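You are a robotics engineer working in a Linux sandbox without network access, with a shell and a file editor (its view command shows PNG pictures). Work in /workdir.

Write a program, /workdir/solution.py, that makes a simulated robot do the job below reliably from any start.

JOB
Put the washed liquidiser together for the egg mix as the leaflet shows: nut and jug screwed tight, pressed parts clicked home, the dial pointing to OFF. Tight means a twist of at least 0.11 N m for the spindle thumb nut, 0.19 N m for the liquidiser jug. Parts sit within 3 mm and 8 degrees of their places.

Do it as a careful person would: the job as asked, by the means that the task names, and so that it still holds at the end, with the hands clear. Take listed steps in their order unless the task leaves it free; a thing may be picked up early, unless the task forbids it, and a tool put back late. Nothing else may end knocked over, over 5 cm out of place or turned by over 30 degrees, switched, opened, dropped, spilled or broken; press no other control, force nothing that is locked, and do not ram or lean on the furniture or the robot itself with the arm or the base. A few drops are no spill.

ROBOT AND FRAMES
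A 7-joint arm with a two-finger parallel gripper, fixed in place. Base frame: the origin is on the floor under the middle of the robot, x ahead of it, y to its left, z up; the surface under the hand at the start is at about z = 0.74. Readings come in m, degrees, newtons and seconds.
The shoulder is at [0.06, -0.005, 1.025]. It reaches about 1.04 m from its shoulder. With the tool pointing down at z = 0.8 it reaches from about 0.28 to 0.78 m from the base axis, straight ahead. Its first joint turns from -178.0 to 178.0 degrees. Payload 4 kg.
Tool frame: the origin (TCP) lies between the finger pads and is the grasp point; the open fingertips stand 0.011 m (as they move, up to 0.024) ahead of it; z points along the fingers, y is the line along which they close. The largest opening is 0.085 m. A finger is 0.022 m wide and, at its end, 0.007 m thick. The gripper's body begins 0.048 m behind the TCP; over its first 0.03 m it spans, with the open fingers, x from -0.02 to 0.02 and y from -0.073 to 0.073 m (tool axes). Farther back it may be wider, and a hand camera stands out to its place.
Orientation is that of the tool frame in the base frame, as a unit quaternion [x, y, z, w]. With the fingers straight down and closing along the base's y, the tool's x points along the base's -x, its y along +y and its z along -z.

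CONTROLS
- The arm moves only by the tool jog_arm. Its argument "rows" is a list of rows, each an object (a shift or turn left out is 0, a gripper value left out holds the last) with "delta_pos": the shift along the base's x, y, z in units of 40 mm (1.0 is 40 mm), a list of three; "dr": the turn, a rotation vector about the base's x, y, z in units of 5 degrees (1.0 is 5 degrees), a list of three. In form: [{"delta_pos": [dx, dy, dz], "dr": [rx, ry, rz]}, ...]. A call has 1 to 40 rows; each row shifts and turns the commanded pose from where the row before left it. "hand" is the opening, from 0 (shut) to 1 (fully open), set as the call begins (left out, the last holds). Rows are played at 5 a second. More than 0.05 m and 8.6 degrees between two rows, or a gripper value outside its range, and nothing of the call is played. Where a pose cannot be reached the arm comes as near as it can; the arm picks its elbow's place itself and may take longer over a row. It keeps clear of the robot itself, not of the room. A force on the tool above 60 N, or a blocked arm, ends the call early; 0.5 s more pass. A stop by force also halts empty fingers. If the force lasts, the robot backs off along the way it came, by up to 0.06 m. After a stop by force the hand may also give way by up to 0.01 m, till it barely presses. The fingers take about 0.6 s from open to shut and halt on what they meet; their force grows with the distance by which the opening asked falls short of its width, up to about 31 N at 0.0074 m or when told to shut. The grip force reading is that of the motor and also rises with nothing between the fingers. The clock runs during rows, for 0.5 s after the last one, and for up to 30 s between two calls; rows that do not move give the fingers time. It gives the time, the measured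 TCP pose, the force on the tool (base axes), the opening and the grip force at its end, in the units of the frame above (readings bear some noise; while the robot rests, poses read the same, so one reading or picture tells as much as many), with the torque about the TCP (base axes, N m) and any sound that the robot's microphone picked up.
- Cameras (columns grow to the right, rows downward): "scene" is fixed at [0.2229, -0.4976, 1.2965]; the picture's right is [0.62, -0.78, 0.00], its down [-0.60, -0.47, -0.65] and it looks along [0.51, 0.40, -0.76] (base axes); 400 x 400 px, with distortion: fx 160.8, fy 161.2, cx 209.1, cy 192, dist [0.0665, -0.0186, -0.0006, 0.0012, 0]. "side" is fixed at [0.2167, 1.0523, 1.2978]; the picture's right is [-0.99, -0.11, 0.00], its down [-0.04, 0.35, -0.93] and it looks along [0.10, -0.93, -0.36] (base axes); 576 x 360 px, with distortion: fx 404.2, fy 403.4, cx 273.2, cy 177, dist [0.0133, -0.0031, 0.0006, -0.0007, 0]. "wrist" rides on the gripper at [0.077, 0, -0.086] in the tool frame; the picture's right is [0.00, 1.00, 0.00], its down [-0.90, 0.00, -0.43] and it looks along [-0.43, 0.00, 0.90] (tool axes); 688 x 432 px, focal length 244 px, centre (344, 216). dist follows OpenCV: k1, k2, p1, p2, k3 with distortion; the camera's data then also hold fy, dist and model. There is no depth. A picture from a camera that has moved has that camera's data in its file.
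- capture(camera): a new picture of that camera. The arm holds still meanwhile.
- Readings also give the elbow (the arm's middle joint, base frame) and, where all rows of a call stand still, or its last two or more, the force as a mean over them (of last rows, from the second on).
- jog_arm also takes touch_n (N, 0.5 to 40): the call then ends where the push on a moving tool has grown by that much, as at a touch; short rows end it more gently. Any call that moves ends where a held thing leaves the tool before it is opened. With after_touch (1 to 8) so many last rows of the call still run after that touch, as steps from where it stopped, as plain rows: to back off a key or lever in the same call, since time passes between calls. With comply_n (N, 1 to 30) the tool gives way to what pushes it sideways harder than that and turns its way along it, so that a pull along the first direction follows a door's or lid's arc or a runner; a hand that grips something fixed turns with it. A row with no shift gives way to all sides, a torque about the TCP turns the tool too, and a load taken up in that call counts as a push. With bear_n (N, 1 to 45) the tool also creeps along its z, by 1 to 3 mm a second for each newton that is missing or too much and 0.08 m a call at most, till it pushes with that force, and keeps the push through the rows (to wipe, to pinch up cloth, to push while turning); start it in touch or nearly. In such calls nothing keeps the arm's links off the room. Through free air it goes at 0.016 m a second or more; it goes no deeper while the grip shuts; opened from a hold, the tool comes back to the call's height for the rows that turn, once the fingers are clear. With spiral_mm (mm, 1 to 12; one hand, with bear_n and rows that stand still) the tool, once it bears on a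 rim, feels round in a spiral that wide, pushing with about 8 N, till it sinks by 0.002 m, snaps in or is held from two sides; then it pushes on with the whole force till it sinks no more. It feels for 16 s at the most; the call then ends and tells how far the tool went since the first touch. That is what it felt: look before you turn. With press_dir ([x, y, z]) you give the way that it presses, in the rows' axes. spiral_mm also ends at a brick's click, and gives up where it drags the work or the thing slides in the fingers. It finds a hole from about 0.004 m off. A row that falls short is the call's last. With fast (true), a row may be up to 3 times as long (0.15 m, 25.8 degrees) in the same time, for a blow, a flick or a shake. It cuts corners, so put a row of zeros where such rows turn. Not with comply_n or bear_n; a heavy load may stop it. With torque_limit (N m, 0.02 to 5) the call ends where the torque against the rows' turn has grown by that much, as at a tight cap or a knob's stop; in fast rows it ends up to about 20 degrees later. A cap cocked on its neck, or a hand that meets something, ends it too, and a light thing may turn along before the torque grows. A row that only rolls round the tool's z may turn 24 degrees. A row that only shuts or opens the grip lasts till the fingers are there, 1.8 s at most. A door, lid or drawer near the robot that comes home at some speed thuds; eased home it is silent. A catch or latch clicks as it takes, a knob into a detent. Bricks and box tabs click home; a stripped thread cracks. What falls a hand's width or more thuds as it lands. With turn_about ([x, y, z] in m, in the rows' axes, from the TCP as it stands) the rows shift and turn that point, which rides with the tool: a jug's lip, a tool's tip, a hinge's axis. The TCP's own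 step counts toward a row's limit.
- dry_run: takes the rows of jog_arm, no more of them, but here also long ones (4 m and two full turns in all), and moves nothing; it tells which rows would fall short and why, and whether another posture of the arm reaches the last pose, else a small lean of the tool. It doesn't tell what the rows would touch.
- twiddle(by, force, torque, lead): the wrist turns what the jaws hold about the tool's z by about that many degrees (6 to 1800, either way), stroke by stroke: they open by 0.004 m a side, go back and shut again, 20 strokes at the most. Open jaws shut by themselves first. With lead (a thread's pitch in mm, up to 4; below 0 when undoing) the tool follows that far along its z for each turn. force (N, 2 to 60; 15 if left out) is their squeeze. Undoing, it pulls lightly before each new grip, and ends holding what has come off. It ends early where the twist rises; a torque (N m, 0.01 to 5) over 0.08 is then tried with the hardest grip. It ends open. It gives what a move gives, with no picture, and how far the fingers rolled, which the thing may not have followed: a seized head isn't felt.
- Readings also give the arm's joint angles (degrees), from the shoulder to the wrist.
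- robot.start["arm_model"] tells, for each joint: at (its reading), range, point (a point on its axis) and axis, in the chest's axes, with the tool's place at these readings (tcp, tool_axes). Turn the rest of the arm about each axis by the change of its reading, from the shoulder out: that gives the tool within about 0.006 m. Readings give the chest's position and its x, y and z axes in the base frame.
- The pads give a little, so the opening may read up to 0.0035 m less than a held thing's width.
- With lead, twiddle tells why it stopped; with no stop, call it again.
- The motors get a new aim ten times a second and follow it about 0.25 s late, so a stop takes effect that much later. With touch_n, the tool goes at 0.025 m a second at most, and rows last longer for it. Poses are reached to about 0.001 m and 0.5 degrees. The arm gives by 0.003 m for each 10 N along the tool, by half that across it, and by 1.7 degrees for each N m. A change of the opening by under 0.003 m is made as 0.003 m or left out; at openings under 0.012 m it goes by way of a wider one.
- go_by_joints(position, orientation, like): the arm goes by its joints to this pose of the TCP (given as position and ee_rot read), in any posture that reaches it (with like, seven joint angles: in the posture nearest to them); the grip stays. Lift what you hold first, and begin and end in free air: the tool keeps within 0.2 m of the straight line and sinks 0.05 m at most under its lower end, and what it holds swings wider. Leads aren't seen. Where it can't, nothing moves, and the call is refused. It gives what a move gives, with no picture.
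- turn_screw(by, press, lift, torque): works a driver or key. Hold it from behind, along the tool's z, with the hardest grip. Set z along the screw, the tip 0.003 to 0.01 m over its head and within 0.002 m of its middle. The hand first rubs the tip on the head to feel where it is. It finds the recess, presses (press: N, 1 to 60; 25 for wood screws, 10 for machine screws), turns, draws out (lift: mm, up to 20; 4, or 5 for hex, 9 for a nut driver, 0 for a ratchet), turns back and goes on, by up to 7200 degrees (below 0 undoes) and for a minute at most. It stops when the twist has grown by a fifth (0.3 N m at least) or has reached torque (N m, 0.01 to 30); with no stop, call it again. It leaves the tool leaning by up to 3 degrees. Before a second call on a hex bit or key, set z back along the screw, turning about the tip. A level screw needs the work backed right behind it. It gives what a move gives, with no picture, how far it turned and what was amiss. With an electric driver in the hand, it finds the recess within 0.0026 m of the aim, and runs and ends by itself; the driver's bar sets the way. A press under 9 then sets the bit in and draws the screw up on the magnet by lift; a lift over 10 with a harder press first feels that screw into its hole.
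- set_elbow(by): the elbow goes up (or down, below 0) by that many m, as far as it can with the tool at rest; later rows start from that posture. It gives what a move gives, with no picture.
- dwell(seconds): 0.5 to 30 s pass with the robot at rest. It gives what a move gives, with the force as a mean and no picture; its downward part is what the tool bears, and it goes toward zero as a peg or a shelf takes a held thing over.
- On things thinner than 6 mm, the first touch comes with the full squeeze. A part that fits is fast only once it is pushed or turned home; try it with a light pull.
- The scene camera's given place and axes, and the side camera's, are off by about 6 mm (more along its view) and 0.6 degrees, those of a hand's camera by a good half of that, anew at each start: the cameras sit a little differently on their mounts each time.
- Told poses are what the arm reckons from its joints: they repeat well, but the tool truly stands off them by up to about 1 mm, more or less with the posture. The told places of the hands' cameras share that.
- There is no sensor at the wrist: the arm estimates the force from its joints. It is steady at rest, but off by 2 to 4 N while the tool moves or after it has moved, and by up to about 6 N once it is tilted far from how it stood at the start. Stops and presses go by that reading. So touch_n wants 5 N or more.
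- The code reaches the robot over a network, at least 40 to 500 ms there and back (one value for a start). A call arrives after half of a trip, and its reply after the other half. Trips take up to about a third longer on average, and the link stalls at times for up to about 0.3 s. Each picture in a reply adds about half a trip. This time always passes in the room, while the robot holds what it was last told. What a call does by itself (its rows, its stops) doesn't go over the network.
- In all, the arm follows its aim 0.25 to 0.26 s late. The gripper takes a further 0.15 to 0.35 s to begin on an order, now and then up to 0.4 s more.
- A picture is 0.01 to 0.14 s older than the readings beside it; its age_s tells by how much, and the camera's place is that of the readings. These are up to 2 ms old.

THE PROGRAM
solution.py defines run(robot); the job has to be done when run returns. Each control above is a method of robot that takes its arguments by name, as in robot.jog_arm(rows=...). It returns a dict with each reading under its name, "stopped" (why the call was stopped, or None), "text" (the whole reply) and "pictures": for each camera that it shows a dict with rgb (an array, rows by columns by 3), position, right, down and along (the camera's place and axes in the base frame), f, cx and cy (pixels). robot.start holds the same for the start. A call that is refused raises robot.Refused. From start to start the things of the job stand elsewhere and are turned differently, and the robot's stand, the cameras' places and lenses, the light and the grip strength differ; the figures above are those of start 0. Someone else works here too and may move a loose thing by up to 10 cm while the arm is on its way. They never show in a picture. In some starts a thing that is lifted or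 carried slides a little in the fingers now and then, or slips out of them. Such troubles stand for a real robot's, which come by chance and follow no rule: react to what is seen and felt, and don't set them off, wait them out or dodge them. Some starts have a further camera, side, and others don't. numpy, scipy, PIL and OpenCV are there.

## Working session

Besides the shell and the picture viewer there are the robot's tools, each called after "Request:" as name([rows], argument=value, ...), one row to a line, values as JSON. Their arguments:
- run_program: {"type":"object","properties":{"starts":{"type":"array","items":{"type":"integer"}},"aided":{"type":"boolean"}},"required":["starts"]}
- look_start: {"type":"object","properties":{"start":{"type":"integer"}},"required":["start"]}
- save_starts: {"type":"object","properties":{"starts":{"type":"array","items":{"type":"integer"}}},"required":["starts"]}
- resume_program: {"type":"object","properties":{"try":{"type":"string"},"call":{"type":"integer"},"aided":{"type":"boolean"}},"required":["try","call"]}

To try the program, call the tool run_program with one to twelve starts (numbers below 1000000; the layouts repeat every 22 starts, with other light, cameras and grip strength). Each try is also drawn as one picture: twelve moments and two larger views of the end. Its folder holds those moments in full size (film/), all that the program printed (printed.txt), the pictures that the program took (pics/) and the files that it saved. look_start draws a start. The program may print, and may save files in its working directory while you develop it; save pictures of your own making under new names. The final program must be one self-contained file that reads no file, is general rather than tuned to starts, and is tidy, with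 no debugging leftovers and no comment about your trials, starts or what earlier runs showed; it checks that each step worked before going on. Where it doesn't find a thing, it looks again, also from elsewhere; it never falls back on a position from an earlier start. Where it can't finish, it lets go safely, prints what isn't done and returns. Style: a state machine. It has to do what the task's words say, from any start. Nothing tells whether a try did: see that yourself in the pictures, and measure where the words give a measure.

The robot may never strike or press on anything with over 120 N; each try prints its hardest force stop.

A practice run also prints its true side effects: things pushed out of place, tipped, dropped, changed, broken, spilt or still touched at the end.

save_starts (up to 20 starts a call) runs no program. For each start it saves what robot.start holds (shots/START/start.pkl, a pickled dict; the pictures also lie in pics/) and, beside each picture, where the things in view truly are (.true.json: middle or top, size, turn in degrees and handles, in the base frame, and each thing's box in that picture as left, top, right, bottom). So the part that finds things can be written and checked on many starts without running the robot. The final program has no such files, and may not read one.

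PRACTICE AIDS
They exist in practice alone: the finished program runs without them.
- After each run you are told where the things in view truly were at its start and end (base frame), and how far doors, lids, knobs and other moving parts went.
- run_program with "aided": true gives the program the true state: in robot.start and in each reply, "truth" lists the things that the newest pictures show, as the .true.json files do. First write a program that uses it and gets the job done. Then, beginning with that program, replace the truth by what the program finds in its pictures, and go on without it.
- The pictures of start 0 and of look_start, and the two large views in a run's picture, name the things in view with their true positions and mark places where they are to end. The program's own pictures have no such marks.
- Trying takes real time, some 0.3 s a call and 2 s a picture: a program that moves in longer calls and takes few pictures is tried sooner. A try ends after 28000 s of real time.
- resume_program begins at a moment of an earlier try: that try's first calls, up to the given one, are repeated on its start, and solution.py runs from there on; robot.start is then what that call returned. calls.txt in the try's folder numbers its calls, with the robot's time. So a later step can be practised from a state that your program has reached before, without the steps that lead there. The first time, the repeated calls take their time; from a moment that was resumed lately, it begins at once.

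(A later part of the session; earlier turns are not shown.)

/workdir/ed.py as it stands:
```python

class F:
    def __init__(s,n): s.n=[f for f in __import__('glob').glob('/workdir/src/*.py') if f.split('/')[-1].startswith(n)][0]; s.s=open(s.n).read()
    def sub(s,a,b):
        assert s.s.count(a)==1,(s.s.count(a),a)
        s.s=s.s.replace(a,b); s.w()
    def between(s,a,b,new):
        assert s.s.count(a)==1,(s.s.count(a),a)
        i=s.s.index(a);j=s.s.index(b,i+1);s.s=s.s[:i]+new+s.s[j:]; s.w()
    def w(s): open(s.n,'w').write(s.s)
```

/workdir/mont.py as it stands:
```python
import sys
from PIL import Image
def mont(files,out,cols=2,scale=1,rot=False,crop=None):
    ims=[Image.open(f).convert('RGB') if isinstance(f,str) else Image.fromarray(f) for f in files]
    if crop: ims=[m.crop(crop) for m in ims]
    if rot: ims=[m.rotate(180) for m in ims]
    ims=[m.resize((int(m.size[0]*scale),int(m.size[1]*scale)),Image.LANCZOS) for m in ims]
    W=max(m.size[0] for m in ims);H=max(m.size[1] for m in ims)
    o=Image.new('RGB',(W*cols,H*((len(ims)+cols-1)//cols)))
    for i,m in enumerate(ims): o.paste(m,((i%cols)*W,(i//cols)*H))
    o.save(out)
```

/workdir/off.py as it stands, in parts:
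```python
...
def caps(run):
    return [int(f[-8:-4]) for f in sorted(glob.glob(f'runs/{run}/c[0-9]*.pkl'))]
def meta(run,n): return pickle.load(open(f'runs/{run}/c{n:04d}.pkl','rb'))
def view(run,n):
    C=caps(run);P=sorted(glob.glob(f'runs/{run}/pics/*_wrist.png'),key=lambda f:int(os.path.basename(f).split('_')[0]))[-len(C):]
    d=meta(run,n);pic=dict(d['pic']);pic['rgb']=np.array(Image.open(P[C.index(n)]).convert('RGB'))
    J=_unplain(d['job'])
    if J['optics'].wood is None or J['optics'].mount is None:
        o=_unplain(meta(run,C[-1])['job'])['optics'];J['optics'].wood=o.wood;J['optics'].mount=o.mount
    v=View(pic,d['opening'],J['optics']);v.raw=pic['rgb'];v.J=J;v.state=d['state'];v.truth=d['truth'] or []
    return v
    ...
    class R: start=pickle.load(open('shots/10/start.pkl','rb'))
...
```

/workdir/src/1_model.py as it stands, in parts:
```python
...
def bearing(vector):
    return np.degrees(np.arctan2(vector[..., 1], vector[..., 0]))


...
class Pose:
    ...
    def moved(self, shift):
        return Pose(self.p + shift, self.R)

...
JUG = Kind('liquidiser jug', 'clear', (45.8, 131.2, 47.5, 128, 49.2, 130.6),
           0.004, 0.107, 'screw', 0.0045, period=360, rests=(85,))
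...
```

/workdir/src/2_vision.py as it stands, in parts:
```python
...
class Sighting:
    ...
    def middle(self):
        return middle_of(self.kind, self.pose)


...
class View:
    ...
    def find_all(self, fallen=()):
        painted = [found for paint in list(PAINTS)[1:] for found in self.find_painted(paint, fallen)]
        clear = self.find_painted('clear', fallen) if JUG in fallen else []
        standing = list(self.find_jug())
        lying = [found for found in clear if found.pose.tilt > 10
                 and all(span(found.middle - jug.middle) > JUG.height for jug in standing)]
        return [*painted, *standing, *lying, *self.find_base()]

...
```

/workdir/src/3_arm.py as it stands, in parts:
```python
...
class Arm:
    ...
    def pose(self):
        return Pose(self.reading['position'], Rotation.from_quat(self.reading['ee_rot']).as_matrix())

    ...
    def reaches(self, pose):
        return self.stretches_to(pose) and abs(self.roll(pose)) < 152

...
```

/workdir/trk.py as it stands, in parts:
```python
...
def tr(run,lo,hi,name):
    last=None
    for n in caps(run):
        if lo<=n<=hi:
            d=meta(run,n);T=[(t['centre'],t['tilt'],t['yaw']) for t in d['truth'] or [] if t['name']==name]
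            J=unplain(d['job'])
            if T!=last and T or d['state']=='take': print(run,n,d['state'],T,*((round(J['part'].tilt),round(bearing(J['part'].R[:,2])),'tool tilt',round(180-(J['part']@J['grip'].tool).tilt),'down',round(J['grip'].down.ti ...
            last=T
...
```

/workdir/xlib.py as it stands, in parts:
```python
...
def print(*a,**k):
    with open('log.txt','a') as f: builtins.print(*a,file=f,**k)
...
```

Request:
run_program(starts=[14,16,17], aided=true)

```text
start 14: the program ran to its end; ended at 693 s after 164 calls; force stops 0; side effects: none; picture: runs/038_start14/film.png
truly, at the start (base frame, m): liquidiser base middle [0.451, 0.031, 0.798], turned -103.0 degrees; jug collar middle [0.608, 0.197, 0.765], turned -109.0 degrees; seal ring middle [0.651, 0.339, 0.744], turned 68.0 degrees; frothing disc middle [0.531, 0.428, 0.746], turned 20.0 degrees; egg beater star middle [0.418, 0.272, 0.746], turned -176.0 degrees; drive gear middle [0.674, -0.085, 0.746], turned -49.0 degrees; rubber buffer middle [0.639, 0.051, 0.746], turned 97.0 degrees; rubber buffer middle [0.374, -0.092, 0.746], turned 1.0 degrees; rubber buffer middle [0.633, -0.024, 0.746], turned -156.0 degrees; rubber buffer middle [0.566, 0.329, 0.746], turned 51.0 degrees; spindle thumb nut middle [0.49, -0.16, 0.748], turned 120.0 degrees; liquidiser jug middle [0.608, -0.228, 0.806], turned 84.0 degrees; jug lid middle [0.459, -0.376, 0.754], turned -164.0 degrees; filler stopper middle [0.743, -0.121, 0.752], turned 95.0 degrees; speed dial middle [0.432, -0.212, 0.749], turned 141.0 degrees; pulse button middle [0.387, -0.283, 0.747], turned -113.0 degrees
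truly, at the end (base frame, m): liquidiser base middle [0.451, 0.031, 0.798], turned -103.0 degrees; jug collar middle [0.608, 0.197, 0.765], turned -109.0 degrees; seal ring middle [0.651, 0.339, 0.744], turned 68.0 degrees; frothing disc middle [0.531, 0.428, 0.746], turned 20.0 degrees; egg beater star middle [0.418, 0.272, 0.746], turned -176.0 degrees; drive gear middle [0.674, -0.085, 0.746], turned -49.0 degrees; rubber buffer middle [0.639, 0.051, 0.746], turned 97.0 degrees; liquidiser jug middle [0.636, -0.249, 0.774], turned 7.0 degrees; jug lid middle [0.459, -0.376, 0.754], turned -164.0 degrees; filler stopper middle [0.743, -0.121, 0.752], turned 95.0 degrees; speed dial middle [0.432, -0.212, 0.749], turned 141.0 degrees
Stopped: the arm could not move (a pose is out of reach). Not fitted: pulse button, speed dial, rubber buffer, rubber buffer, rubber buffer, rubber buffer, drive gear, jug collar, seal ring, frothing disc, egg beater star, spindle thumb nut, liquidiser jug, jug lid, filler stopper.

start 16: the program ran to its end; ended at 380 s after 103 calls; force stops 0; side effects: none; picture: runs/038_start16/film.png
truly, at the start (base frame, m): liquidiser base middle [0.648, -0.046, 0.798], turned -88.0 degrees; jug collar middle [0.343, 0.153, 0.765], turned 82.0 degrees; seal ring middle [0.637, 0.298, 0.744], turned 137.0 degrees; frothing disc middle [0.707, 0.456, 0.746], turned -82.0 degrees; egg beater star middle [0.594, 0.477, 0.746], turned 18.0 degrees; drive gear middle [0.746, 0.178, 0.746], turned 70.0 degrees; rubber buffer middle [0.451, 0.167, 0.746], turned -41.0 degrees; rubber buffer middle [0.481, 0.321, 0.746], turned -70.0 degrees; rubber buffer middle [0.547, 0.396, 0.746], turned 64.0 degrees; rubber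 buffer middle [0.573, 0.232, 0.746], turned 81.0 degrees; spindle thumb nut middle [0.555, 0.327, 0.748], turned -39.0 degrees; liquidiser jug middle [0.659, -0.216, 0.806], turned -58.0 degrees; jug lid middle [0.356, -0.325, 0.754], turned 36.0 degrees; filler stopper middle [0.454, -0.148, 0.752], turned 29.0 degrees; speed dial middle [0.597, 0.114, 0.749], turned 123.0 degrees; pulse button middle [0.518, 0.068, 0.747], turned 124.0 degrees
truly, at the end (base frame, m): liquidiser base middle [0.648, -0.046, 0.798], turned -88.0 degrees; jug collar middle [0.343, 0.153, 0.765], turned 82.0 degrees; seal ring middle [0.637, 0.298, 0.744], turned 137.0 degrees; frothing disc middle [0.707, 0.456, 0.746], turned -82.0 degrees; egg beater star middle [0.594, 0.477, 0.746], turned 18.0 degrees; drive gear middle [0.746, 0.178, 0.746], turned 70.0 degrees; rubber buffer middle [0.481, 0.321, 0.746], turned -70.0 degrees; rubber buffer middle [0.547, 0.396, 0.746], turned 64.0 degrees; rubber buffer middle [0.573, 0.232, 0.746], turned 81.0 degrees; spindle thumb nut middle [0.555, 0.327, 0.748], turned -39.0 degrees; liquidiser jug middle [0.585, -0.204, 0.806], turned 0.0 degrees; jug lid middle [0.356, -0.325, 0.754], turned 36.0 degrees; filler stopper middle [0.454, -0.148, 0.752], turned 29.0 degrees; speed dial middle [0.597, 0.114, 0.749], turned 123.0 degrees; pulse button middle [0.518, 0.068, 0.747], turned 124.0 degrees

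start 17: the program ran to its end; ended at 348 s after 100 calls; force stops 0; side effects: none; picture: runs/038_start17/film.png
truly, at the start (base frame, m): liquidiser base middle [0.428, -0.494, 0.798], turned 47.0 degrees; jug collar middle [0.595, -0.442, 0.765], turned -70.0 degrees; seal ring middle [0.613, -0.02, 0.744], turned -151.0 degrees; frothing disc middle [0.791, -0.31, 0.746], turned -50.0 degrees; egg beater star middle [0.529, -0.19, 0.746], turned -158.0 degrees; drive gear middle [0.661, -0.313, 0.746], turned -47.0 degrees; rubber buffer middle [0.367, -0.369, 0.746], turned 180.0 degrees; rubber buffer middle [0.467, -0.344, 0.746], turned -49.0 degrees; rubber buffer middle [0.721, -0.072, 0.746], turned 47.0 degrees; rubber buffer middle [0.496, -0.362, 0.746], turned 179.0 degrees; spindle thumb nut middle [0.728, -0.403, 0.748], turned 52.0 degrees; liquidiser jug middle [0.268, -0.62, 0.806], turned 28.0 degrees; jug lid middle [0.138, -0.461, 0.754], turned 64.0 degrees; filler stopper middle [0.172, -0.57, 0.752], turned -58.0 degrees; speed dial middle [0.39, -0.27, 0.749], turned -122.0 degrees; pulse button middle [0.276, -0.357, 0.747], turned 123.0 degrees
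truly, at the end (base frame, m): liquidiser base middle [0.428, -0.494, 0.798], turned 47.0 degrees; jug collar middle [0.595, -0.442, 0.765], turned -70.0 degrees; seal ring middle [0.613, -0.02, 0.744], turned -151.0 degrees; frothing disc middle [0.791, -0.31, 0.746], turned -50.0 degrees; egg beater star middle [0.529, -0.19, 0.746], turned -158.0 degrees; drive gear middle [0.661, -0.313, 0.746], turned -47.0 degrees; rubber buffer middle [0.721, -0.072, 0.746], turned 47.0 degrees; spindle thumb nut middle [0.728, -0.403, 0.748], turned 52.0 degrees; liquidiser jug middle [0.296, -0.668, 0.789], turned -92.0 degrees; jug lid middle [0.138, -0.461, 0.754], turned 64.0 degrees; filler stopper middle [0.172, -0.57, 0.752], turned -58.0 degrees; speed dial middle [0.39, -0.27, 0.749], turned -122.0 degrees; pulse button middle [0.276, -0.357, 0.747], turned 123.0 degrees
Stopped: the liquidiser jug was not found. Not fitted: pulse button, speed dial, rubber buffer, rubber buffer, rubber buffer, rubber buffer, drive gear, jug collar, seal ring, frothing disc, egg beater star, spindle thumb nut, liquidiser jug, jug lid, filler stopper.
```

```bash
cd /workdir && python sm.py 038; cat trk.py; for s in 14 17; do echo == $s; grep -v "^     \." runs/038_start$s/log.txt | cut -c1-150 | tail -n 32; done
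```

```text
038_start14  @0:SB jug@45:llat<PUT66>lalalalalalala<BACK163>
     . 124 jog {'touch_n': 12} t 511.1 [0.6253, -0.3517, 0.8806] out of reach, approached as far as the arm can: row 3 (row 3: joint 4 at its end (1 is at the shoulder); short by 0.016 m and 4.0 degrees)
     . 137 jog {'touch_n': 12} t 570.5 [0.6424, -0.3498, 0.8846] out of reach, approached as far as the arm can: row 2 (row 2: joint 4 at its end (1 is at the shoulder); short by 0.011 m and 2.0 degrees)
     . 150 jog {'touch_n': 12} t 630.6 [0.6263, -0.3518, 0.8818] out of reach, approached as far as the arm can: row 3 (row 3: joint 4 at its end (1 is at the shoulder); short by 0.017 m and 4.0 degrees)
     . 163 jog {'touch_n': 12} t 691.8 [0.6428, -0.3497, 0.8816] out of reach, approached as far as the arm can: row 2 (row 2: joint 4 at its end (1 is at the shoulder); short by 0.008 m and 1.0 degrees)
     END 0 the arm could not move (a pose is out of reach) real 959
038_start16  @0:SB jug@45:llat<PUT66>lat<PUT89>la
     END 0 None real 617
038_start17  @0:SB jug@45:llSlSll<BACK99>
     . 45 jog {} t 136.2 [0.324, -0.7094, 0.9377] out of reach, approached as far as the arm can: row 4 (row 4: joint 4 at its end (1 is at the shoulder); short by 0.008 m and 0.0 degrees)
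     END 0 the liquidiser jug was not found real 631
from off import *
def tr(run,lo,hi,name):
    last=None
    for n in caps(run):
        if lo<=n<=hi:
            d=meta(run,n);T=[(t['centre'],t['tilt'],t['yaw']) for t in d['truth'] or [] if t['name']==name]
            J=unplain(d['job'])
            if T!=last and T or d['state']=='take': print(run,n,d['state'],T,*((round(J['part'].tilt),round(bearing(J['part'].R[:,2])),'tool tilt',round(180-(J['part']@J['grip'].tool).tilt),'down',round(J['grip'].down.tilt),round(J['grip'].width,3)) if d['state']=='take' else ()))
            last=T
if __name__=='__main__':
  tr('027_start13',433,540,'seal ring')
  tr('027_start16',357,420,'seal ring')
  tr('027_start17',850,1000,'filler stopper')
  tr('027_start12',510,700,'egg beater star')
== 14
STATE take jug call 63 real 309 cpu 135 turned 0
STATE put_down jug call 66 real 314 cpu 135 turned 0
STATE locate jug call 73 real 489 cpu 233 turned 0
   fit 80 jug 0.11 shift [0. 0.] err [-32.4  56.6  84.6] yaw -87.9 tilt 86
STATE approach jug call 80 real 557 cpu 276 turned 0
STATE back_off jug call 85 real 574 cpu 278 turned 0
STATE locate jug call 86 real 575 cpu 278 turned 0
   fit 93 jug 0.11 shift [0. 0.] err [-33.6  55.8  84.6] yaw -87.8 tilt 86
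STATE approach jug call 93 real 633 cpu 317 turned 0
STATE back_off jug call 98 real 653 cpu 319 turned 0
STATE locate jug call 99 real 654 cpu 319 turned 0
   fit 106 jug 0.12 shift [0. 0.] err [-33.1  56.1  84.6] yaw -87.9 tilt 86
STATE approach jug call 106 real 699 cpu 359 turned 0
STATE back_off jug call 111 real 716 cpu 361 turned 0
STATE locate jug call 112 real 717 cpu 361 turned 0
   fit 119 jug 0.11 shift [0. 0.] err [-32.9  56.   84.6] yaw -88.0 tilt 86
STATE approach jug call 119 real 759 cpu 400 turned 0
STATE back_off jug call 124 real 779 cpu 401 turned 0
STATE locate jug call 125 real 779 cpu 401 turned 0
   fit 132 jug 0.12 shift [0. 0.] err [-33.8  55.6  84.6] yaw -87.7 tilt 86
STATE approach jug call 132 real 822 cpu 439 turned 0
STATE back_off jug call 137 real 838 cpu 440 turned 0
STATE locate jug call 138 real 839 cpu 440 turned 0
   fit 145 jug 0.12 shift [0. 0.] err [-32.9  56.1  84.6] yaw -87.9 tilt 86
STATE approach jug call 145 real 880 cpu 479 turned 0
STATE back_off jug call 150 real 901 cpu 481 turned 0
STATE locate jug call 151 real 902 cpu 481 turned 0
   fit 158 jug 0.11 shift [0. 0.] err [-33.2  56.   84.6] yaw -87.9 tilt 86
STATE approach jug call 158 real 941 cpu 513 turned 0
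STATE back_off jug call 163 real 959 cpu 514 turned 0
STATE report jug call 164 real 959 cpu 514 turned 0
END 0 the arm could not move (a pose is out of reach) real 959
== 17
STATE begin  call 0 real 0 cpu 1
STATE survey  call 2 real 1 cpu 1
STATE find_base  call 23 real 90 cpu 40
   fit 38 base 0.39 shift [0. 0.] err [ 1.7 -2.3  0. ] yaw -0.7 tilt 0
   fit 38 base 0.39 shift [ 0.1 -3.1] err [ 0.3 -0.2  0. ] yaw -0.5 tilt 0
   fit 38 base 0.42 shift [-0.1 -1. ] err [2.4 0.3 0. ] yaw -0.8 tilt 0
   fit 38 base 0.41 shift [-0.6  0.3] err [ 1.1 -2.   0. ] yaw -0.7 tilt 0
   fit 38 base 0.40 shift [ 1.6 -1.6] err [-0.4 -3.7  0. ] yaw -0.7 tilt 0
   fit 38 base 0.40 shift [ 2.5 -2. ] err [-0.3 -1.4  0. ] yaw -0.8 tilt 0
STATE choose  call 38 real 132 cpu 47
   tipping towards -48.254492750863804
STATE locate jug call 45 real 145 cpu 47 turned 0
STATE locate jug call 52 real 207 cpu 85 turned 0
STATE survey jug call 52 real 207 cpu 85 turned 0
STATE locate jug call 73 real 389 cpu 191 turned 0
STATE survey jug call 73 real 389 cpu 191 turned 0
STATE locate jug call 94 real 565 cpu 313 turned 0
STATE locate jug call 99 real 621 cpu 345 turned 0
STATE back_off jug call 99 real 621 cpu 345 turned 0
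STATE report jug call 100 real 631 cpu 345 turned 0
END 0 the liquidiser jug was not found real 631
```

```bash
cd /workdir && cat src/3_arm.py; sed -n '/STATE approach jug call 80/,/STATE locate jug call 86/p' runs/038_start14/log.txt | cut -c1-260
```

```text
# ---------------------------------------------------------------------------- the arm

class Slipped(Exception):
    """The part has left the fingers."""


class Blocked(Exception):
    """A move did not get where it should."""


def screwed(pose, axis, angle, pitch):
    """A pose turned clockwise and down round an upright axis."""
    return Pose(axis - angle / 360 * pitch * Z).turned(-angle) @ Pose(-axis) @ pose


class Arm:
    """Moves the tool to absolute poses, and keeps track of the pose it was last told."""
    UPPER_ARM, FOREARM, HAND = 0.4208, 0.3143, 0.3095
    REACH = (0.27, 0.724)  # from the shoulder to the wrist
    SWING_RADIUS = 0.6

    def __init__(self, robot):
        self.robot, self.reading = robot, robot.start
        first, second = robot.start['arm_model']['point'][:2]
        self.shoulder = np.add(robot.start['chest position'], (first[0], first[1], second[2]))
        self.aim = self.pose
        self.clicked = False

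    @property
    def pose(self):
        return Pose(self.reading['position'], Rotation.from_quat(self.reading['ee_rot']).as_matrix())

    @property
    def opening(self):
        return self.reading['width']

    def azimuth(self, point):
        return bearing(point - self.shoulder)

    def distance(self, point):
        return span(point - self.shoulder)

    def place(self, azimuth, distance, height):
        return self.shoulder * FLAT + (distance * cos(azimuth), distance * sin(azimuth), height)

    def wrist(self, pose):
        return pose @ (-self.HAND * Z)

    def roll(self, pose):
        """Nearly the angle of the last joint."""
        return wrap(bearing(pose.R[:, 1]) + 90 - self.azimuth(self.wrist(pose)))

    def elbow(self, pose):
        azimuth, upper = self.posture(pose)[:2]
        return self.shoulder + turn(Z, azimuth) @ (sin(upper), 0, cos(upper)) * self.UPPER_ARM

    def stretches_to(self, pose):
        """Whether the elbow and the wrist's bend allow a pose."""
        wrist = self.wrist(pose)
        return (self.REACH[0] < np.linalg.norm(wrist - self.shoulder) < self.REACH[1]
                and (wrist - self.elbow(pose)) @ pose.R[:, 2] > self.FOREARM * cos(115))

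    def reaches(self, pose):
        return self.stretches_to(pose) and abs(self.roll(pose)) < 152

    def posture(self, pose):
        """Rough joint angles for a pose, with the elbow straight up."""
        wrist = self.wrist(pose) - self.shoulder
        bend = np.degrees(np.arccos(np.clip((wrist @ wrist - self.UPPER_ARM ** 2 - self.FOREARM ** 2)
                                            / (2 * self.UPPER_ARM * self.FOREARM), -1, 1)))
        upper = np.degrees(np.arctan2(span(wrist), wrist[2])
                           - np.arctan2(self.FOREARM * sin(bend), self.UPPER_ARM + self.FOREARM * cos(bend)))
        fingers = pose.R[:, 2] @ turn(Z, bearing(wrist))
        pitch = np.degrees(np.arctan2(fingers[0], fingers[2])) % 360
        return [float(angle) for angle in (bearing(wrist), upper, 0, bend, 0, pitch - upper - bend, self.roll(pose))]

    def forearm_points(self, pose):
        """Points on the underside of the forearm."""
        middle = line(self.wrist(pose), self.elbow(pose), 8)[0] - 0.05 * Z
        across = turn(Z, self.azimuth(middle[0]))[:, 1]
        return np.vstack([middle + side * across for side in (-0.04, 0, 0.04)])

    def call(self, control, **arguments):
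        """Runs a control, and gives the reason why it stopped early, if it did."""
        self.reading = getattr(self.robot, control)(**arguments)
        text, stopped = self.reading['text'], self.reading['stopped'] or ''
        self.clicked |= 'snap' in text or 'click' in text
        if 'commanded pose is now the measured' in text or 'out of reach' in text:
            self.aim = self.pose
        if 'left the tool' in text:
            raise Slipped
        return stopped

    def move(self, *poses, stride=0.04, **options):
        """Goes through the poses in straight lines. Gives True if a guard in the options ended it."""
        origin, rows = self.aim, []
        for pose in poses:
            shift, spin = pose.p - self.aim.p, rotation_vector(pose.R @ self.aim.R.T)
            count = int(max(np.linalg.norm(shift) / stride, np.linalg.norm(spin) / 7)) + 1
            rows += [{'delta_pos': (shift / count / 0.04).tolist(), 'dr': (spin / count / 5).tolist()}] * count
            self.aim = pose
        for first in range(0, len(rows), 40):
            stopped = self.call('jog_arm', rows=rows[first:first + 40], **options)
            if stopped:
                way = poses[-1].p - origin.p
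                if "row's line" in self.reading['text']:
                    self.aim = origin.moved(way * ((self.pose.p - origin.p) @ way) / (way @ way))
                else:
                    self.aim = self.pose
                if 'asked' in stopped:
                    return True
                raise Blocked(stopped)
            if 'out of reach' in self.reading['text'] and np.linalg.norm(self.pose.p - poses[-1].p) > 0.02:
                raise Blocked('a pose is out of reach')
        return False

    def lift(self, height, **options):
        return self.move(self.aim.moved(height * Z), **options)

    def touch_down(self, depth, force=5):
        """Lowers the tool by up to depth. Gives True if it touched something."""
        return self.lift(-depth, stride=0.004, touch_n=force)

    def relax(self):
        """Takes the push off the tool."""
        self.lift(self.pose.p[2] - self.aim.p[2], stride=0.008)

    def screw(self, axis, angle, stride, pitch, torque):
        """Turns the tool clockwise and down round an upright axis. Gives True if the torque ended it."""
        count = int(np.ceil(angle / stride))
        row = {'delta_pos': [0, 0, -angle / count / 360 * pitch / 0.04], 'dr': [0, 0, -angle / count / 5]}
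        pivot = (axis - self.aim.p) * FLAT
        self.aim = screwed(self.aim, axis, angle, pitch)
        stopped = self.call('jog_arm', rows=[row] * count, turn_about=pivot.tolist(), torque_limit=torque)
        if stopped and 'asked' not in stopped:
            raise Blocked(stopped)
        return bool(stopped)

    def set_hand(self, opening):
        self.call('jog_arm', rows=[{}, {}], hand=min(float(opening) / WIDE_OPEN, 1.0))

    def swing(self, pose):
        stopped = self.call('go_by_joints', position=pose.p.tolist(), like=self.posture(pose),
                            orientation=Rotation.from_matrix(pose.R).as_quat().tolist())
        self.aim = self.pose if stopped else pose
        if stopped:
            raise Blocked(stopped)

    def within_reach(self, pose):
        """The pose with the fingers tilted from or to the robot as far as it takes to reach it."""
        axis = -turn(Z, self.azimuth(pose.p))[:, 1]
        tilted = (pose.turned(tilt, axis) for tilt in sorted(range(-60, 80, 2), key=abs))
        return next(filter(self.stretches_to, tilted), pose)

    def raised(self, pose, level):
        return self.within_reach(pose.moved(max(level - pose.p[2], 0) * Z))

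    def travel(self, goal, level):
        """Rises to a level, draws in, swings round by the joints, reaches out and comes down gently.
        Gives True if the tool touched something on the way down."""
        radius = min(self.distance(self.aim.p), self.distance(goal.p), self.SWING_RADIUS)

        def way_up(pose):
            high = self.raised(pose, level)
            drawn_in = self.place(self.azimuth(pose.p), max(radius, 0.4), high.p[2])
            return high, self.within_reach(Pose(drawn_in, facing(bearing(pose.R[:, 1]) + 90)))

        high, drawn_in = way_up(self.aim)
        self.move(high, high, drawn_in)
        high, drawn_in = way_up(goal)
        self.swing(drawn_in)
        self.move(high)
        return self.move(goal, touch_n=12)

STATE approach jug call 80 real 557 cpu 276 turned 0
     . 81 jog {'hand': 0.306} t 320.3 [0.5823, -0.228, 0.9401] F [-1.3, -1.0, 0.1] w 0.0264 0.0 j [-24, 28, -1, 95, 0, 37, 0]
     . 82 jog {} t 322.1 [0.5824, -0.2277, 0.9405] F [-0.3, -1.6, 0.0] w 0.0264 0.0 j [-24, 40, 0, 68, 0, 72, 0]
     . 83 go_ {} t 324.2 [0.5486, -0.2937, 0.9402] F [0.4, -0.2, -0.3] w 0.0264 0.0 j [-30, 40, 1, 68, -1, 72, -23]
     . 84 jog {} t 327.2 [0.6438, -0.3505, 0.9405] F [3.4, -2.2, -2.7] w 0.0264 0.1 j [-59, 81, -31, 22, -37, 99, 21]
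     . 85 jog {'touch_n': 12} t 330.3 [0.6425, -0.3495, 0.8821] F [2.2, -2.6, -2.5] w 0.0264 0.0 j [-55, 92, -30, 2, -37, 109, 10] out of reach, approached as far as the arm can: row 2 (row 2: joint 4 at its end (1 is at the shoulder); short by 0.008 m and 1.0
STATE back_off jug call 85 real 574 cpu 278 turned 0
     . 86 jog {} t 331.9 [0.6428, -0.3493, 0.9404] F [2.7, -3.9, -3.2] w 0.0264 0.0 j [-59, 80, -30, 23, -38, 99, 21]
STATE locate jug call 86 real 575 cpu 278 turned 0
```

View /workdir/runs/038_start17/film.png

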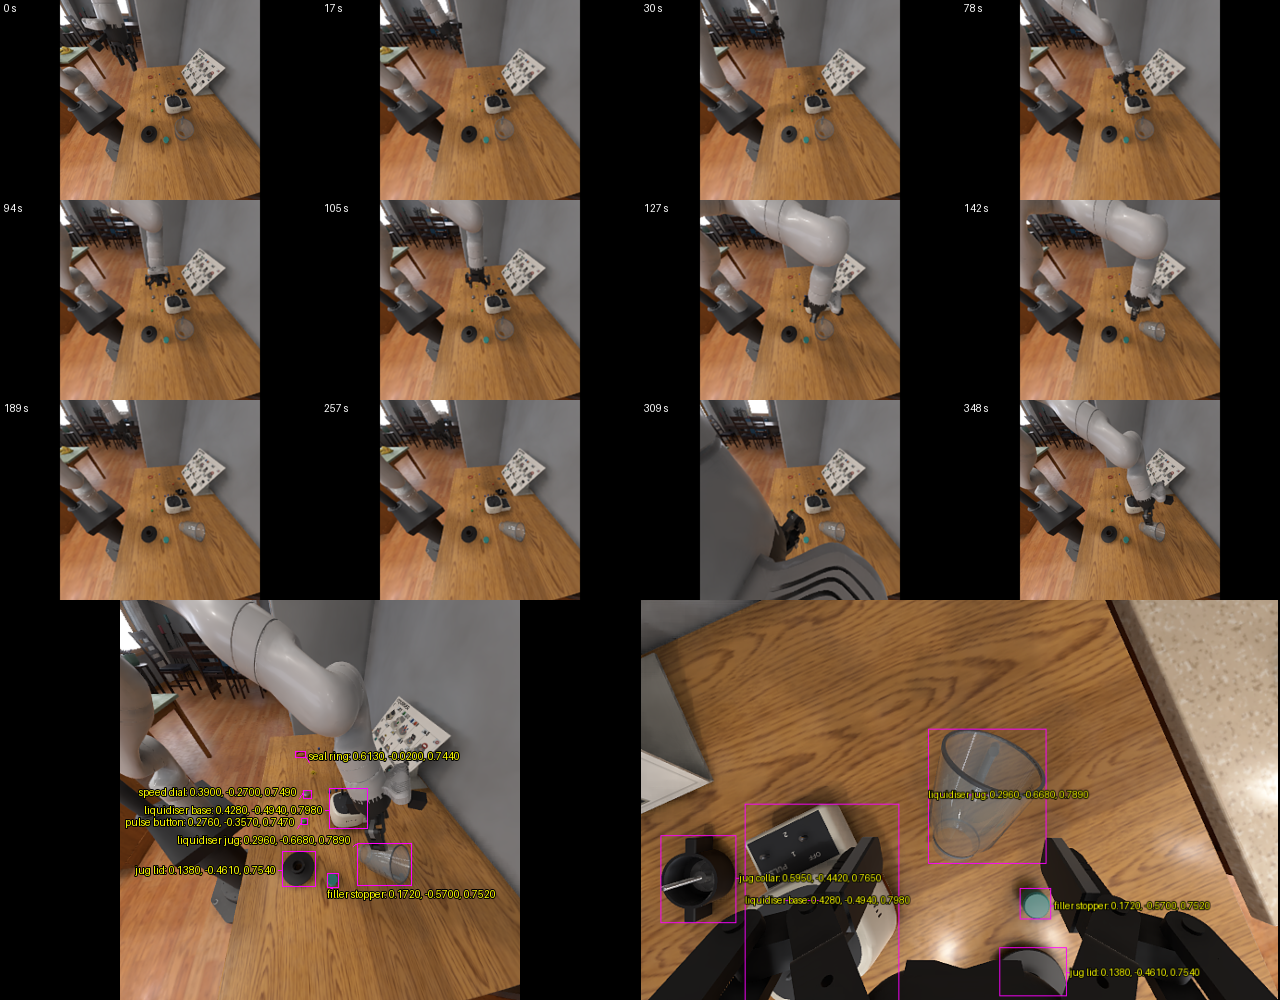

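```bash
cd /workdir && python -c "
from trk import *
tr('038_start17',40,100,'liquidiser jug')
tr('038_start14',40,100,'liquidiser jug')
tr('038_start16',40,110,'liquidiser jug')
"; sed -n 118,262p src/1_model.py; grep -n "def find_jug" -A48 src/2_vision.py
```

```text
038_start17 52 locate [([0.296, -0.668, 0.789], 51, -92.0)]
038_start14 52 locate [([0.667, -0.283, 0.775], 86, 36.0)]
038_start14 64 take [([0.667, -0.283, 0.775], 86, 36.0)] 85 -51 tool tilt 0 down 85 0.058
038_start14 80 locate [([0.636, -0.249, 0.774], 86, 7.0)]
038_start16 52 locate [([0.734, -0.239, 0.775], 86, 93.0)]
038_start16 64 take [([0.734, -0.239, 0.775], 86, 93.0)] 85 5 tool tilt 0 down 85 0.058
038_start16 80 locate [([0.58, -0.27, 0.774], 86, 2.0)]
038_start16 87 take [([0.58, -0.27, 0.774], 86, 2.0)] 85 -85 tool tilt 58 down 0 0.004
038_start16 103 locate [([0.585, -0.204, 0.806], 0, 0.0)]
        return np.array([rim for rim in np.reshape(self.profile, (-1, 2)) if rim[0]]) * MM

    @cached_property
    def section(self):
        """1 inside the part, by height and radius in tenths of a millimetre."""
        outline = np.reshape(self.profile, (-1, 2)) * 10
        inside = np.zeros(outline.max(0)[::-1].astype(int) + 2, np.float32)
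        return cv2.erode(cv2.fillPoly(inside, [outline.astype(np.int32)], 1), np.ones((5, 5)))

    @property
    def radius(self):
        return self.rims[:, 0].max()

    @property
    def height(self):
        return self.rims[:, 1].max()


BUTTON = Kind('pulse button', 'green', (0, 8, 3.8, 0, 9.3, 0, 9.5, 14.1, 0, 14.1),
              0.020, 0.004, 'press', rests=(90, 180))
DIAL = Kind('speed dial', 'grey', (0, 8, 3.8, 0, 16, 0.6, 15.5, 17.4, 0, 17.4),
            0.032, 0.005, 'press', period=360, rests=(87, 180))
BUFFER = Kind('rubber buffer', 'blue', (0, 8, 3.5, 0, 6.2, 0, 5.8, 11.8, 0, 11.8),
              0.013, 0.003, 'press', count=4, rests=(90, 180))
GEAR = Kind('drive gear', 'red', (0, 8, 3.8, 0, 10.6, 0.4, 10.2, 10.8, 0, 10.8),
            0.022, 0.003, 'press', rests=(90, 180))
COLLAR = Kind('jug collar', 'grey', (0, 0, 36, 1, 36.3, 23.6, 32.4, 24, 30, 18.2, 30, 4, 22, 5,
                                     7.6, 5, 7.6, 10.5, 2.8, 12, 2, 50, 0, 50),
              0.072, 0.006, period=180)
RING = Kind('seal ring', 'red', (21.8, 0.3, 28.8, 0.3, 29, 7.4, 21.8, 7.6),
            0.007, 0.0025)
DISC = Kind('frothing disc', 'grey', (3.4, 0, 19.5, 1.5, 7.7, 2, 7.2, 12.1, 3.4, 12.6),
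            0.015, 0.0055, rests=(140, 180))
STAR = Kind('egg beater star', 'yellow', (3.3, 0, 7.5, 0, 7.2, 12, 3.3, 12.4),
            0.016, 0.006, period=60, rests=(148, 180))
NUT = Kind('spindle thumb nut', 'grey', (0, 8, 3.5, 0, 9.3, 0, 9.4, 16.1, 0, 16.1),
           0.020, 0.005, 'screw', 0.006, rests=(90, 180))
JUG = Kind('liquidiser jug', 'clear', (45.8, 131.2, 47.5, 128, 49.2, 130.6),
           0.004, 0.107, 'screw', 0.0045, period=360, rests=(85,))
LID = Kind('jug lid', 'grey', (13.4, 0, 44, 0, 50.4, 10.6, 20.6, 11, 20.6, 25.8, 15, 27.6, 13.4, 25),
           0.042, 0.015, 'press')
STOPPER = Kind('filler stopper', 'teal', (0, 0, 11.4, 0, 13.3, 2, 13.3, 8, 17, 8, 17, 21.6, 15, 23.9, 0, 23.9),
               0.034, 0.012, 'press', rests=(90, 180))
BASE = Kind('liquidiser base', 'cream', (0, 0, 66, 0, 66, 80, 0, 80), period=360)
PARTS = (BUTTON, DIAL, BUFFER, GEAR, COLLAR, RING, DISC, STAR, NUT, JUG, LID, STOPPER)

# What stands out from the drums, as boxes (x, y and z range in mm), repeated every period.
LUGS = {COLLAR: ((36, 54), (-5.8, 5.8), (4, 23.4)),
        STAR: ((8, 20), (-1.3, 1.3), (0, 5)),
        JUG: ((45, 85), (-5, 5), (45, 122))}

WALL_RADIUS = {RING: 0.0255, JUG: 0.0453}  # at the fingertips
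RING_LEANING = Pose((0.01, 0, 0.0135), turn(Y, -30))  # over its seat, with one side on the collar's rim
JUG_TAPER = 5
JUG_BODY = (0.029, 0), (0.04, 0.045)  # radius and height; only the jug's rim shows clear edges
JUG_NECK = 0.029, 0.01

# The base's frame lies on the table under the middle of its deck, with the panel towards -y.
PANEL, DECK, COLLAR_TOP, SPINDLE_TOP = 0.044, 0.0853, 0.1223, 0.1483
BASE_BLOCKS = (((-66, 66), (-66, 66), 85.3, 35), ((-54, 54), (-129, -60), 44, 5),
               ((38, 50), (-12, 12), 116, 0), ((-50, -38), (-12, 12), 116, 0))  # x, y, top, rounding
PIN = (-0.003, 0.003), (-0.003, 0.003), 0.01


@dataclass(frozen=True, eq=False)
class Step:
    """A part and its seat in the base's frame. The dial's x axis is its red mark."""
    kind: Kind
    seat: tuple
    yaw: float = 0.0


STEPS = (Step(BUTTON, (0.031, -0.099, PANEL)),
         Step(DIAL, (-0.019, -0.099, PANEL), yaw=90),
         *(Step(BUFFER, (x, y, DECK)) for x, y in product((-0.023, 0.023), repeat=2)),
         Step(GEAR, (0, 0, DECK)),
         Step(COLLAR, (0, 0, 0.0983)),
         Step(RING, (0, 0, 0.1033)),
         Step(DISC, (0, 0, 0.1103)),
         Step(STAR, (0, 0, 0.1233)),
         Step(NUT, (0, 0, 0.1363)),
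         Step(JUG, (0, 0, 0.1118)),
         Step(LID, (0, 0, 0.236)),
         Step(STOPPER, (0, 0, 0.255)))


def lug_poses(kind):
    return [Pose(0 * Z, turn(Z, a)) for a in range(0, 360, kind.period)] if kind in LUGS else []


def hull_points(kind):
    """Points whose convex hull encloses the part, but for the jug's handle."""
    rims = [circle(*rim, 24) for rim in kind.rims]
    if kind is JUG:
        return np.vstack(rims + [circle(*rim, 24) for rim in JUG_BODY])
    return np.vstack(rims + [pose @ (corners(LUGS[kind]) * MM) for pose in lug_poses(kind)])


def middle_of(kind, pose):
    return pose @ (kind.height / 2 * Z)


def resting_poses(kind, place, step):
    """The ways in which a fallen part may lie at a place, with headings a step apart."""
    poses = []
    for tilt in (0, *kind.rests):
        for heading in range(0, 360 if tilt % 180 else kind.period % 360 or 1, step):
            R = turn(Z, heading) @ turn(Y, tilt)
            lowest = (hull_points(kind) @ R[2]).min()
            poses.append(Pose(place - lowest * Z - middle_of(kind, Pose(0 * Z, R)) * FLAT, R))
    return poses


def line(start, end, count):
    """Points along a straight edge, and its direction at each."""
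    start, end = np.array(start), np.array(end)
    along = np.linspace(0.08, 0.92, count)[:, None]
    return start + along * (end - start), np.tile((end - start) / np.linalg.norm(end - start), (count, 1))


def loop(points):
    """A closed edge, and its direction at each point."""
    directions = np.roll(points, -1, 0) - np.roll(points, 1, 0)
    return points, directions / np.linalg.norm(directions, axis=1, keepdims=True)


def edges_of(kind, eye):
    """The part's edges that can be seen from eye, in its own frame: points and directions."""
    if kind is BASE:
        rays = circle(1, 0, 96)
        deck = 0.0517 * rays / np.linalg.norm(rays, 3.35, axis=1, keepdims=True) + DECK * Z
        panel = [(x, y, PANEL) for x, y in ((-0.0466, -0.068), (-0.0466, -0.1216),
                                            (0.0466, -0.1216), (0.0466, -0.068))]
        edges = [loop(deck)] + [line(a, b, 16) for a, b in zip(panel, panel[1:])]
    else:
        edges = [loop(circle(r, z, int(16 + 1500 * r))) for r, z in kind.rims]
        for (r, z), (next_r, next_z) in zip(kind.rims, kind.rims[1:]):
            if next_z - z > 0.008 and span(eye) > 2 * r:  # the two sides of a wall
                for side in (-1, 1):
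                    ray = turn(Z, bearing(eye) + side * np.degrees(np.arccos(r / span(eye))))[:, 0]
                    edges.append(line(r * ray + z * Z, next_r * ray + next_z * Z, 6))
        if kind in (COLLAR, STAR):
            (near, far), sides, (_, top) = np.array(LUGS[kind]) * MM
            edges += [line(pose @ (near, y, top), pose @ (far, y, top), kind.period // 15)
                      for pose in lug_poses(kind) for y in sides]
238:    def find_jug(self):
239-        """The jug is clear but for its grey rim and handle."""
240-        dark_grey = self.greyness - np.log(self.rgb[..., 0] + 4)
241-        for foot in self.ring_peaks(dark_grey, TABLE + JUG.height, (0.046, 0.049), (0.038, 0.043))[:20]:
242-            sighting = self.align(JUG, Pose(foot), 4 * MM)
243-            if sighting.score > 0.1:
244-                sighting.pose = self.along_handle(sighting.pose)
245-                yield sighting
246-
247-    def find_base(self):
248-        """The base has a black deck and a black panel in a cream body."""
249-        darkness = -np.log(self.rgb[..., 2] + 4)
250-        for foot in self.ring_peaks(darkness, TABLE + DECK, (0.03, 0.048), (0.058, 0.064))[:4]:
251-            poses = [Pose(foot).turned(yaw) for yaw in range(0, 360, 4)]
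252-            panel = corners((np.linspace(-0.04, 0.04, 7), (-0.085, -0.1, -0.115), (PANEL,)))
253-            points = self.project(np.array([pose @ panel for pose in poses]))
254-            black = self.greyness * np.clip(darkness + np.log(self.optics.wood[0]), 0, 1) * self.unhidden(10)
255-            fit = ndimage.gaussian_filter1d(sample(black.astype(np.float32), points).mean(1), 1.5, mode='wrap')
256-            sighting = self.align(BASE, poses[fit.argmax()], 10 * MM, 10)
257-            if sighting.score > 0.2:
258-                yield sighting
259-
260-    def along_handle(self, jug):
261-        """Turns the jug's pose so that its x axis runs along the handle."""
262-        spoke = line((0.052, 0, 0.115), (0.082, 0, 0.115), 10)[0]
263-        probes = np.array([jug.turned(angle) @ [spoke, spoke + 0.009 * Y, spoke - 0.009 * Y]
264-                           for angle in range(360)])
265-        on, left, right = sample(self.greyness, self.project(probes)).mean(2).T
266-        return jug.turned(ndimage.gaussian_filter1d(2 * on - left - right, 2, mode='wrap').argmax())
267-
268-    def along_lugs(self, kind, pose, swing):
269-        """Turns a pose by up to swing, till the part's ears or blades lie on those of the picture."""
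270-        return max((pose.turned(angle) for angle in np.arange(-swing, swing, 0.5)),
271-                   key=lambda turned: self.edge_contrast(kind, turned).sum())
272-
273-    def along_mark(self, dial):
274-        """Turns the dial's pose so that its x axis runs along the red mark. None if it shows none."""
275-        spots = corners([np.arange(-15, 15, 0.25)] * 2 + [[0]]) * MM
276-        spots = spots[span(spots) < 0.014]
277-        redness = sample(self.hue, self.project(dial @ (spots + DIAL.height * Z)))[:, 0]
278-        redness -= np.median(redness)
279-        if redness.max() < 0.3:
280-            return None
281-        weights = np.maximum(redness - redness.max() / 2, 0)
282-        axis = np.linalg.eigh(np.cov(spots.T, aweights=weights))[1][:, -1]
283-        return dial.turned(bearing(axis * (weights @ spots @ axis)))
284-
285-    def find_all(self, fallen=()):
286-        painted = [found for paint in list(PAINTS)[1:] for found in self.find_painted(paint, fallen)]
```

```bash
cd /workdir && sed -n 1,237p src/2_vision.py | sed -n '/def find_painted/,$p'; sed -n 285,360p src/2_vision.py
```

```text
    def find_painted(self, paint, fallen=(), level=TABLE):
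        """The parts of a paint on a level. Those of the kinds that have fallen may lie anyhow."""
        kinds = [kind for kind in PARTS if kind.paint == paint]
        astray = set(kinds) & set(fallen)
        least_wood = 0 if level > TABLE else 0.3 if astray else 0.55
        fits = []
        for neck in (1, 5, 9, 15) if astray else (1,):
            for outline, wood in self.blobs(paint, neck):
                foot = self.on_level(centroid(outline), level)
                if wood < least_wood or self.slant(foot) > 52:
                    continue
                plan = np.array([self.on_level(pixel, level) for pixel in outline]) - foot
                upright = Pose(foot).turned(bearing(plan[span(plan).argmax()]))
                covers = [self.cover(kind, outline, guess) for kind in kinds
                          for guess in (resting_poses(kind, foot, 10) if kind in fallen else [upright])]
                fits += [self.align(cover.kind, cover.pose, *LEEWAY.get(cover.kind, (3 * MM, 0)))
                         for cover in best_first(covers)[:8]
                         if cover.score > (0.65 if paint in ('grey', 'clear') else 0.3)]
        fits = best_first(fit for fit in fits if fit.score > 0.08)
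        return [fit for rank, fit in enumerate(fits)
                if all(span(fit.middle - better.middle) > better.kind.radius for better in fits[:rank])]

    def ring_peaks(self, image, height, inner, outer):
        """The places on a level where the image is higher on one ring than on another, best first."""
        cell = 2 * MM
        offsets = np.arange(-0.42, 0.42, cell)
        grid = np.stack(np.meshgrid(offsets, offsets, [height]), -1)[:, :, 0] + self.camera.p * FLAT
        pixels = self.project(grid)
        seen = sample(self.unhidden(10), pixels)
        plan = sample(image.astype(np.float32), pixels) * seen
        reach = np.arange(-34, 35) * cell
        spots = np.stack(np.meshgrid(reach, reach), -1)
        quarters = []
        for quarter in range(4):
            means = []
            for low, high in (inner, outer):
                kernel = (span(spots) >= low) & (span(spots) <= high) & (bearing(spots) // 90 % 4 == quarter)
                share = cv2.filter2D(seen, -1, kernel / kernel.sum())
                means.append(np.where(share > 0.4, cv2.filter2D(plan, -1, kernel / kernel.sum())
                                      / np.maximum(share, 0.4), np.nan))
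            quarters.append(np.nan_to_num(means[0] - means[1]))
        response = np.sort(quarters, 0)[:2].mean(0)
        peaks = (response == ndimage.maximum_filter(response, 31)) & (response > 0.06)
        return grid[peaks][np.argsort(-response[peaks])] * FLAT + TABLE * Z

    @cached_property
    def greyness(self):
        grey = np.float32(PAINTS['grey'])
        return np.clip(self.hue @ grey / (grey @ grey), 0, 1).astype(np.float32)

    def find_all(self, fallen=()):
        painted = [found for paint in list(PAINTS)[1:] for found in self.find_painted(paint, fallen)]
        clear = self.find_painted('clear', fallen) if JUG in fallen else []
        standing = list(self.find_jug())
        lying = [found for found in clear if found.pose.tilt > 10
                 and all(span(found.middle - jug.middle) > JUG.height for jug in standing)]
        return [*painted, *standing, *lying, *self.find_base()]

    def leaning_ring(self, seat):
        """The heading of the ring's high side, if it leans on the collar's rim; else None."""
        leans = [seat.turned(heading) @ RING_LEANING for heading in range(0, 360, 15)]
        best = best_first(self.align(RING, guess, 6 * MM) for guess in [seat, *leans])[0]
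        return best.pose.yaw if best.pose.tilt > 10 and best.score > 0.17 else None

    def evidence(self, kind, pose):
        """How well the view bears a pose out: by its edges, and by the hole in the end it shows."""
        total = np.minimum(self.edge_contrast(kind, pose) - 0.07, 0.1).sum()
        eye = pose.inverse() @ self.camera.p
        if abs(eye[2]) > 0.35 * np.linalg.norm(eye):
            height, row = (kind.height, -15) if eye[2] > 0 else (0, 15)
            middle, around = (sample(self.rgb, self.project(pose @ circle(r, height))).max(1).mean() + 4
                              for r in (MM, 4 * MM))
            hole = np.clip(10 * np.log(around / middle) - 2, -2, 2)
            total += -hole if kind.section[row, 5] else hole
        return total


def how_it_lies(views, kind, place):
    """The pose of a fallen part near a place, from two views."""
    rated = []
    for guess in resting_poses(kind, place, 10):
        first, second = (view.align(kind, guess, 7 * MM).pose for view in views)
        score = views[0].evidence(kind, first) + views[1].evidence(kind, second)
        rated.append(Sighting(kind, first.moved((second.p - first.p) / 2),
                              score - span(second.p - first.p) / (3 * MM)))
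    return best_first(rated)[0]


def wood_colour(views):
    """The middle colour of all that is brown in the middle of these views."""
    colours = np.vstack([view.rgb[::4, ::4][view.unhidden(60)[::4, ::4] > 0] for view in views])
    hues = hue_of(colours)
    return np.median(colours[hues[:, 0] - hues[:, 1] > 0.6], axis=0)


def calibrate(views, base, optics):
    """Fits the camera's mounting error and the base's pose to the base's edges in many views.
    Gives that pose and the misfit that is left, in pixels."""
    matches = []
    offsets = np.arange(-3, 3.1, 0.25)[:, None, None]
    for view in views:
        sighting = view.align(BASE, base, 14 * MM, 3)
        if sighting.score > 0.2:
            points, normals = view.edges(BASE, sighting.pose)
            pixels = view.project(points) + offsets * normals
            contrast = np.maximum(view.contrast(BASE, pixels, normals), 0)
            sharp = (contrast.max(0) > 0.25) & (contrast[[0, -1]].max(0) < 0.7 * contrast.max(0))
            weights = contrast[:, sharp, None] ** 3
            matches.append((view, sighting.pose.inverse() @ points[sharp], normals[sharp],
                            (pixels[:, sharp] * weights).sum(0) / weights.sum(0)))
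    if len(matches) < 3:
        return base, np.inf

    def apply(values):
        optics.error = Pose(values[:3] * MM, Rotation.from_rotvec(values[3:6], degrees=True).as_matrix())
        return base.moved((values[6] * X + values[7] * Y) * MM).turned(values[8])

    def misfit(values):
        pose = apply(values)
        return np.concatenate([((view.project(pose @ points) - pixels) * normals).sum(1)
                               for view, points, normals, pixels in matches])

    fit = least_squares(misfit, np.zeros(9), loss='soft_l1', f_scale=0.3)
    return apply(fit.x), np.median(np.abs(fit.fun))
```

```bash
cd /workdir && cat off.py; ls *.py | tr '\n' ' '
```

```text
import glob,pickle,time,sys,os,re
_s=open('src/dev.py').read()
exec(''.join(open(f).read() for f in sorted(glob.glob('src/[1-9]*.py')))+_s[:_s.index('class _Rob')])
from PIL import Image
from mont import mont
np.set_printoptions(suppress=True,precision=3,linewidth=200)
def caps(run):
    return [int(f[-8:-4]) for f in sorted(glob.glob(f'runs/{run}/c[0-9]*.pkl'))]
def meta(run,n): return pickle.load(open(f'runs/{run}/c{n:04d}.pkl','rb'))
def view(run,n):
    C=caps(run);P=sorted(glob.glob(f'runs/{run}/pics/*_wrist.png'),key=lambda f:int(os.path.basename(f).split('_')[0]))[-len(C):]
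    d=meta(run,n);pic=dict(d['pic']);pic['rgb']=np.array(Image.open(P[C.index(n)]).convert('RGB'))
    J=_unplain(d['job'])
    if J['optics'].wood is None or J['optics'].mount is None:
        o=_unplain(meta(run,C[-1])['job'])['optics'];J['optics'].wood=o.wood;J['optics'].mount=o.mount
    v=View(pic,d['opening'],J['optics']);v.raw=pic['rgb'];v.J=J;v.state=d['state'];v.truth=d['truth'] or []
    return v
def truth(v,kind,near=None):
    T=[true_pose(t) for t in v.truth if t['name']==kind.name]
    near=v.tool.p if near is None else near
    return min(T,key=lambda p:np.linalg.norm(p.p-near)) if T else None
def crop(v,centre,half=60,scale=3,items=(),gain=1):
    c=v.project(np.array(centre)).round().astype(int) if len(centre)==3 else np.array(centre)
    M=np.array([[scale,0,scale*(half-c[0])],[0,scale,scale*(half-c[1])]],float)
    im=cv2.warpAffine(np.clip(v.raw*float(gain),0,255).astype(np.uint8),M,(int(2*half*scale),)*2,flags=cv2.INTER_CUBIC)
    for kind,pose,col in items:
        P=v.edges(kind,pose)[0] if isinstance(kind,Kind) else kind
        for q in v.project(P)@M[:,:2].T+M[:,2]: cv2.circle(im,tuple(q.round().astype(int)),1,col,-1)
    return im
unplain=_unplain
def job_of(v):
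    j=Job.__new__(Job);vars(j).update(v.J)
    class R: start=pickle.load(open('shots/10/start.pkl','rb'))
    j.arm=Arm(R);return j
cl.py col.py crops.py dv.py e1.py e10.py e2.py e3.py e4.py e5.py e6.py e7.py e8.py e9.py ed.py ev.py exp1.py fitb.py geo.py hough.py lay.py lug.py mont.py off.py ov.py side.py sm.py solution.py sur.py sv.py t.py t2.py tj.py tl.py tl2.py trk.py tv.py tv2.py xlib.py 
```

```bash
cd /workdir && python - <<'E'
from ed import F
f=F('4')
f.sub('''        reached = [self.arm.reaches(tool) and self.arm.reaches(tool.moved(headroom * Z)) for tool in tools]
''','''        reached = [all(self.arm.reaches(tool.moved(headroom * way)) for way in (0 * Z, Z, -tool.R[:, 2]))
                   for tool in tools]
''')
f.sub('''way.approach, blocks, 0.02)
                                 for way''','''way.approach, blocks, 0.02, 0.07)
                                 for way''')
F('1').sub("rests=(85,))","rests=(51, 85))")
E
cat > t.py <<'E'
from off import *
for run,ns in (('038_start17',None),('038_start14',(52,80,93)),('038_start16',(52,80,103)),('037_start17',(52,)),('037_start5',None)):
    C=caps(run)
    ns=ns or [n for n in C if meta(run,n)['state']=='locate'][:3]
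    for n in ns:
        v=view(run,n);t=time.time()
        S=[s for s in v.find_all({JUG}) if s.kind is JUG]
        T=[(t['centre'],t['tilt']) for t in v.truth if t['name']==JUG.name]
        print(run,n,T,[(s.middle.round(3),round(s.pose.tilt),round(bearing(s.pose.R[:,2])),round(float(s.score),2)) for s in S],round(time.time()-t))
E
python t.py
```

```text
038_start17 52 [([0.296, -0.668, 0.789], 51)] [(array([ 0.296, -0.658,  0.804]), 51, -92, 0.16)] 39
038_start17 99 [([0.296, -0.668, 0.789], 51)] [(array([ 0.295, -0.658,  0.804]), 51, -90, 0.19)] 43
038_start14 52 [([0.667, -0.283, 0.775], 86)] [(array([ 0.654, -0.293,  0.783]), 85, -50, 0.11)] 34
038_start14 80 [([0.636, -0.249, 0.774], 86)] [(array([ 0.621, -0.251,  0.783]), 85, -81, 0.11)] 52
038_start14 93 [([0.636, -0.249, 0.774], 86)] [(array([ 0.621, -0.251,  0.783]), 85, -81, 0.12)] 49
038_start16 52 [([0.734, -0.239, 0.775], 86)] [(array([ 0.736, -0.252,  0.783]), 85, 4, 0.1)] 33
038_start16 80 [([0.58, -0.27, 0.774], 86)] [(array([ 0.565, -0.272,  0.783]), 85, -85, 0.11)] 51
038_start16 103 [([0.585, -0.204, 0.806], 0)] [(array([ 0.567, -0.204,  0.806]), 0, 0, 0.22)] 58
037_start17 52 [([0.238, -0.691, 0.775], 86)] [(array([ 0.225, -0.685,  0.783]), 85, -120, 0.11)] 31
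037_start5 52 [([0.709, -0.291, 0.775], 86)] [(array([ 0.722, -0.296,  0.783]), 85, 73, 0.11)] 36
037_start5 57 [([0.709, -0.291, 0.775], 86)] [(array([ 0.723, -0.296,  0.783]), 85, 74, 0.12)] 53
037_start5 80 [([0.524, -0.325, 0.806], 0)] [(array([ 0.511, -0.339,  0.806]), 0, 0, 0.23)] 70
```

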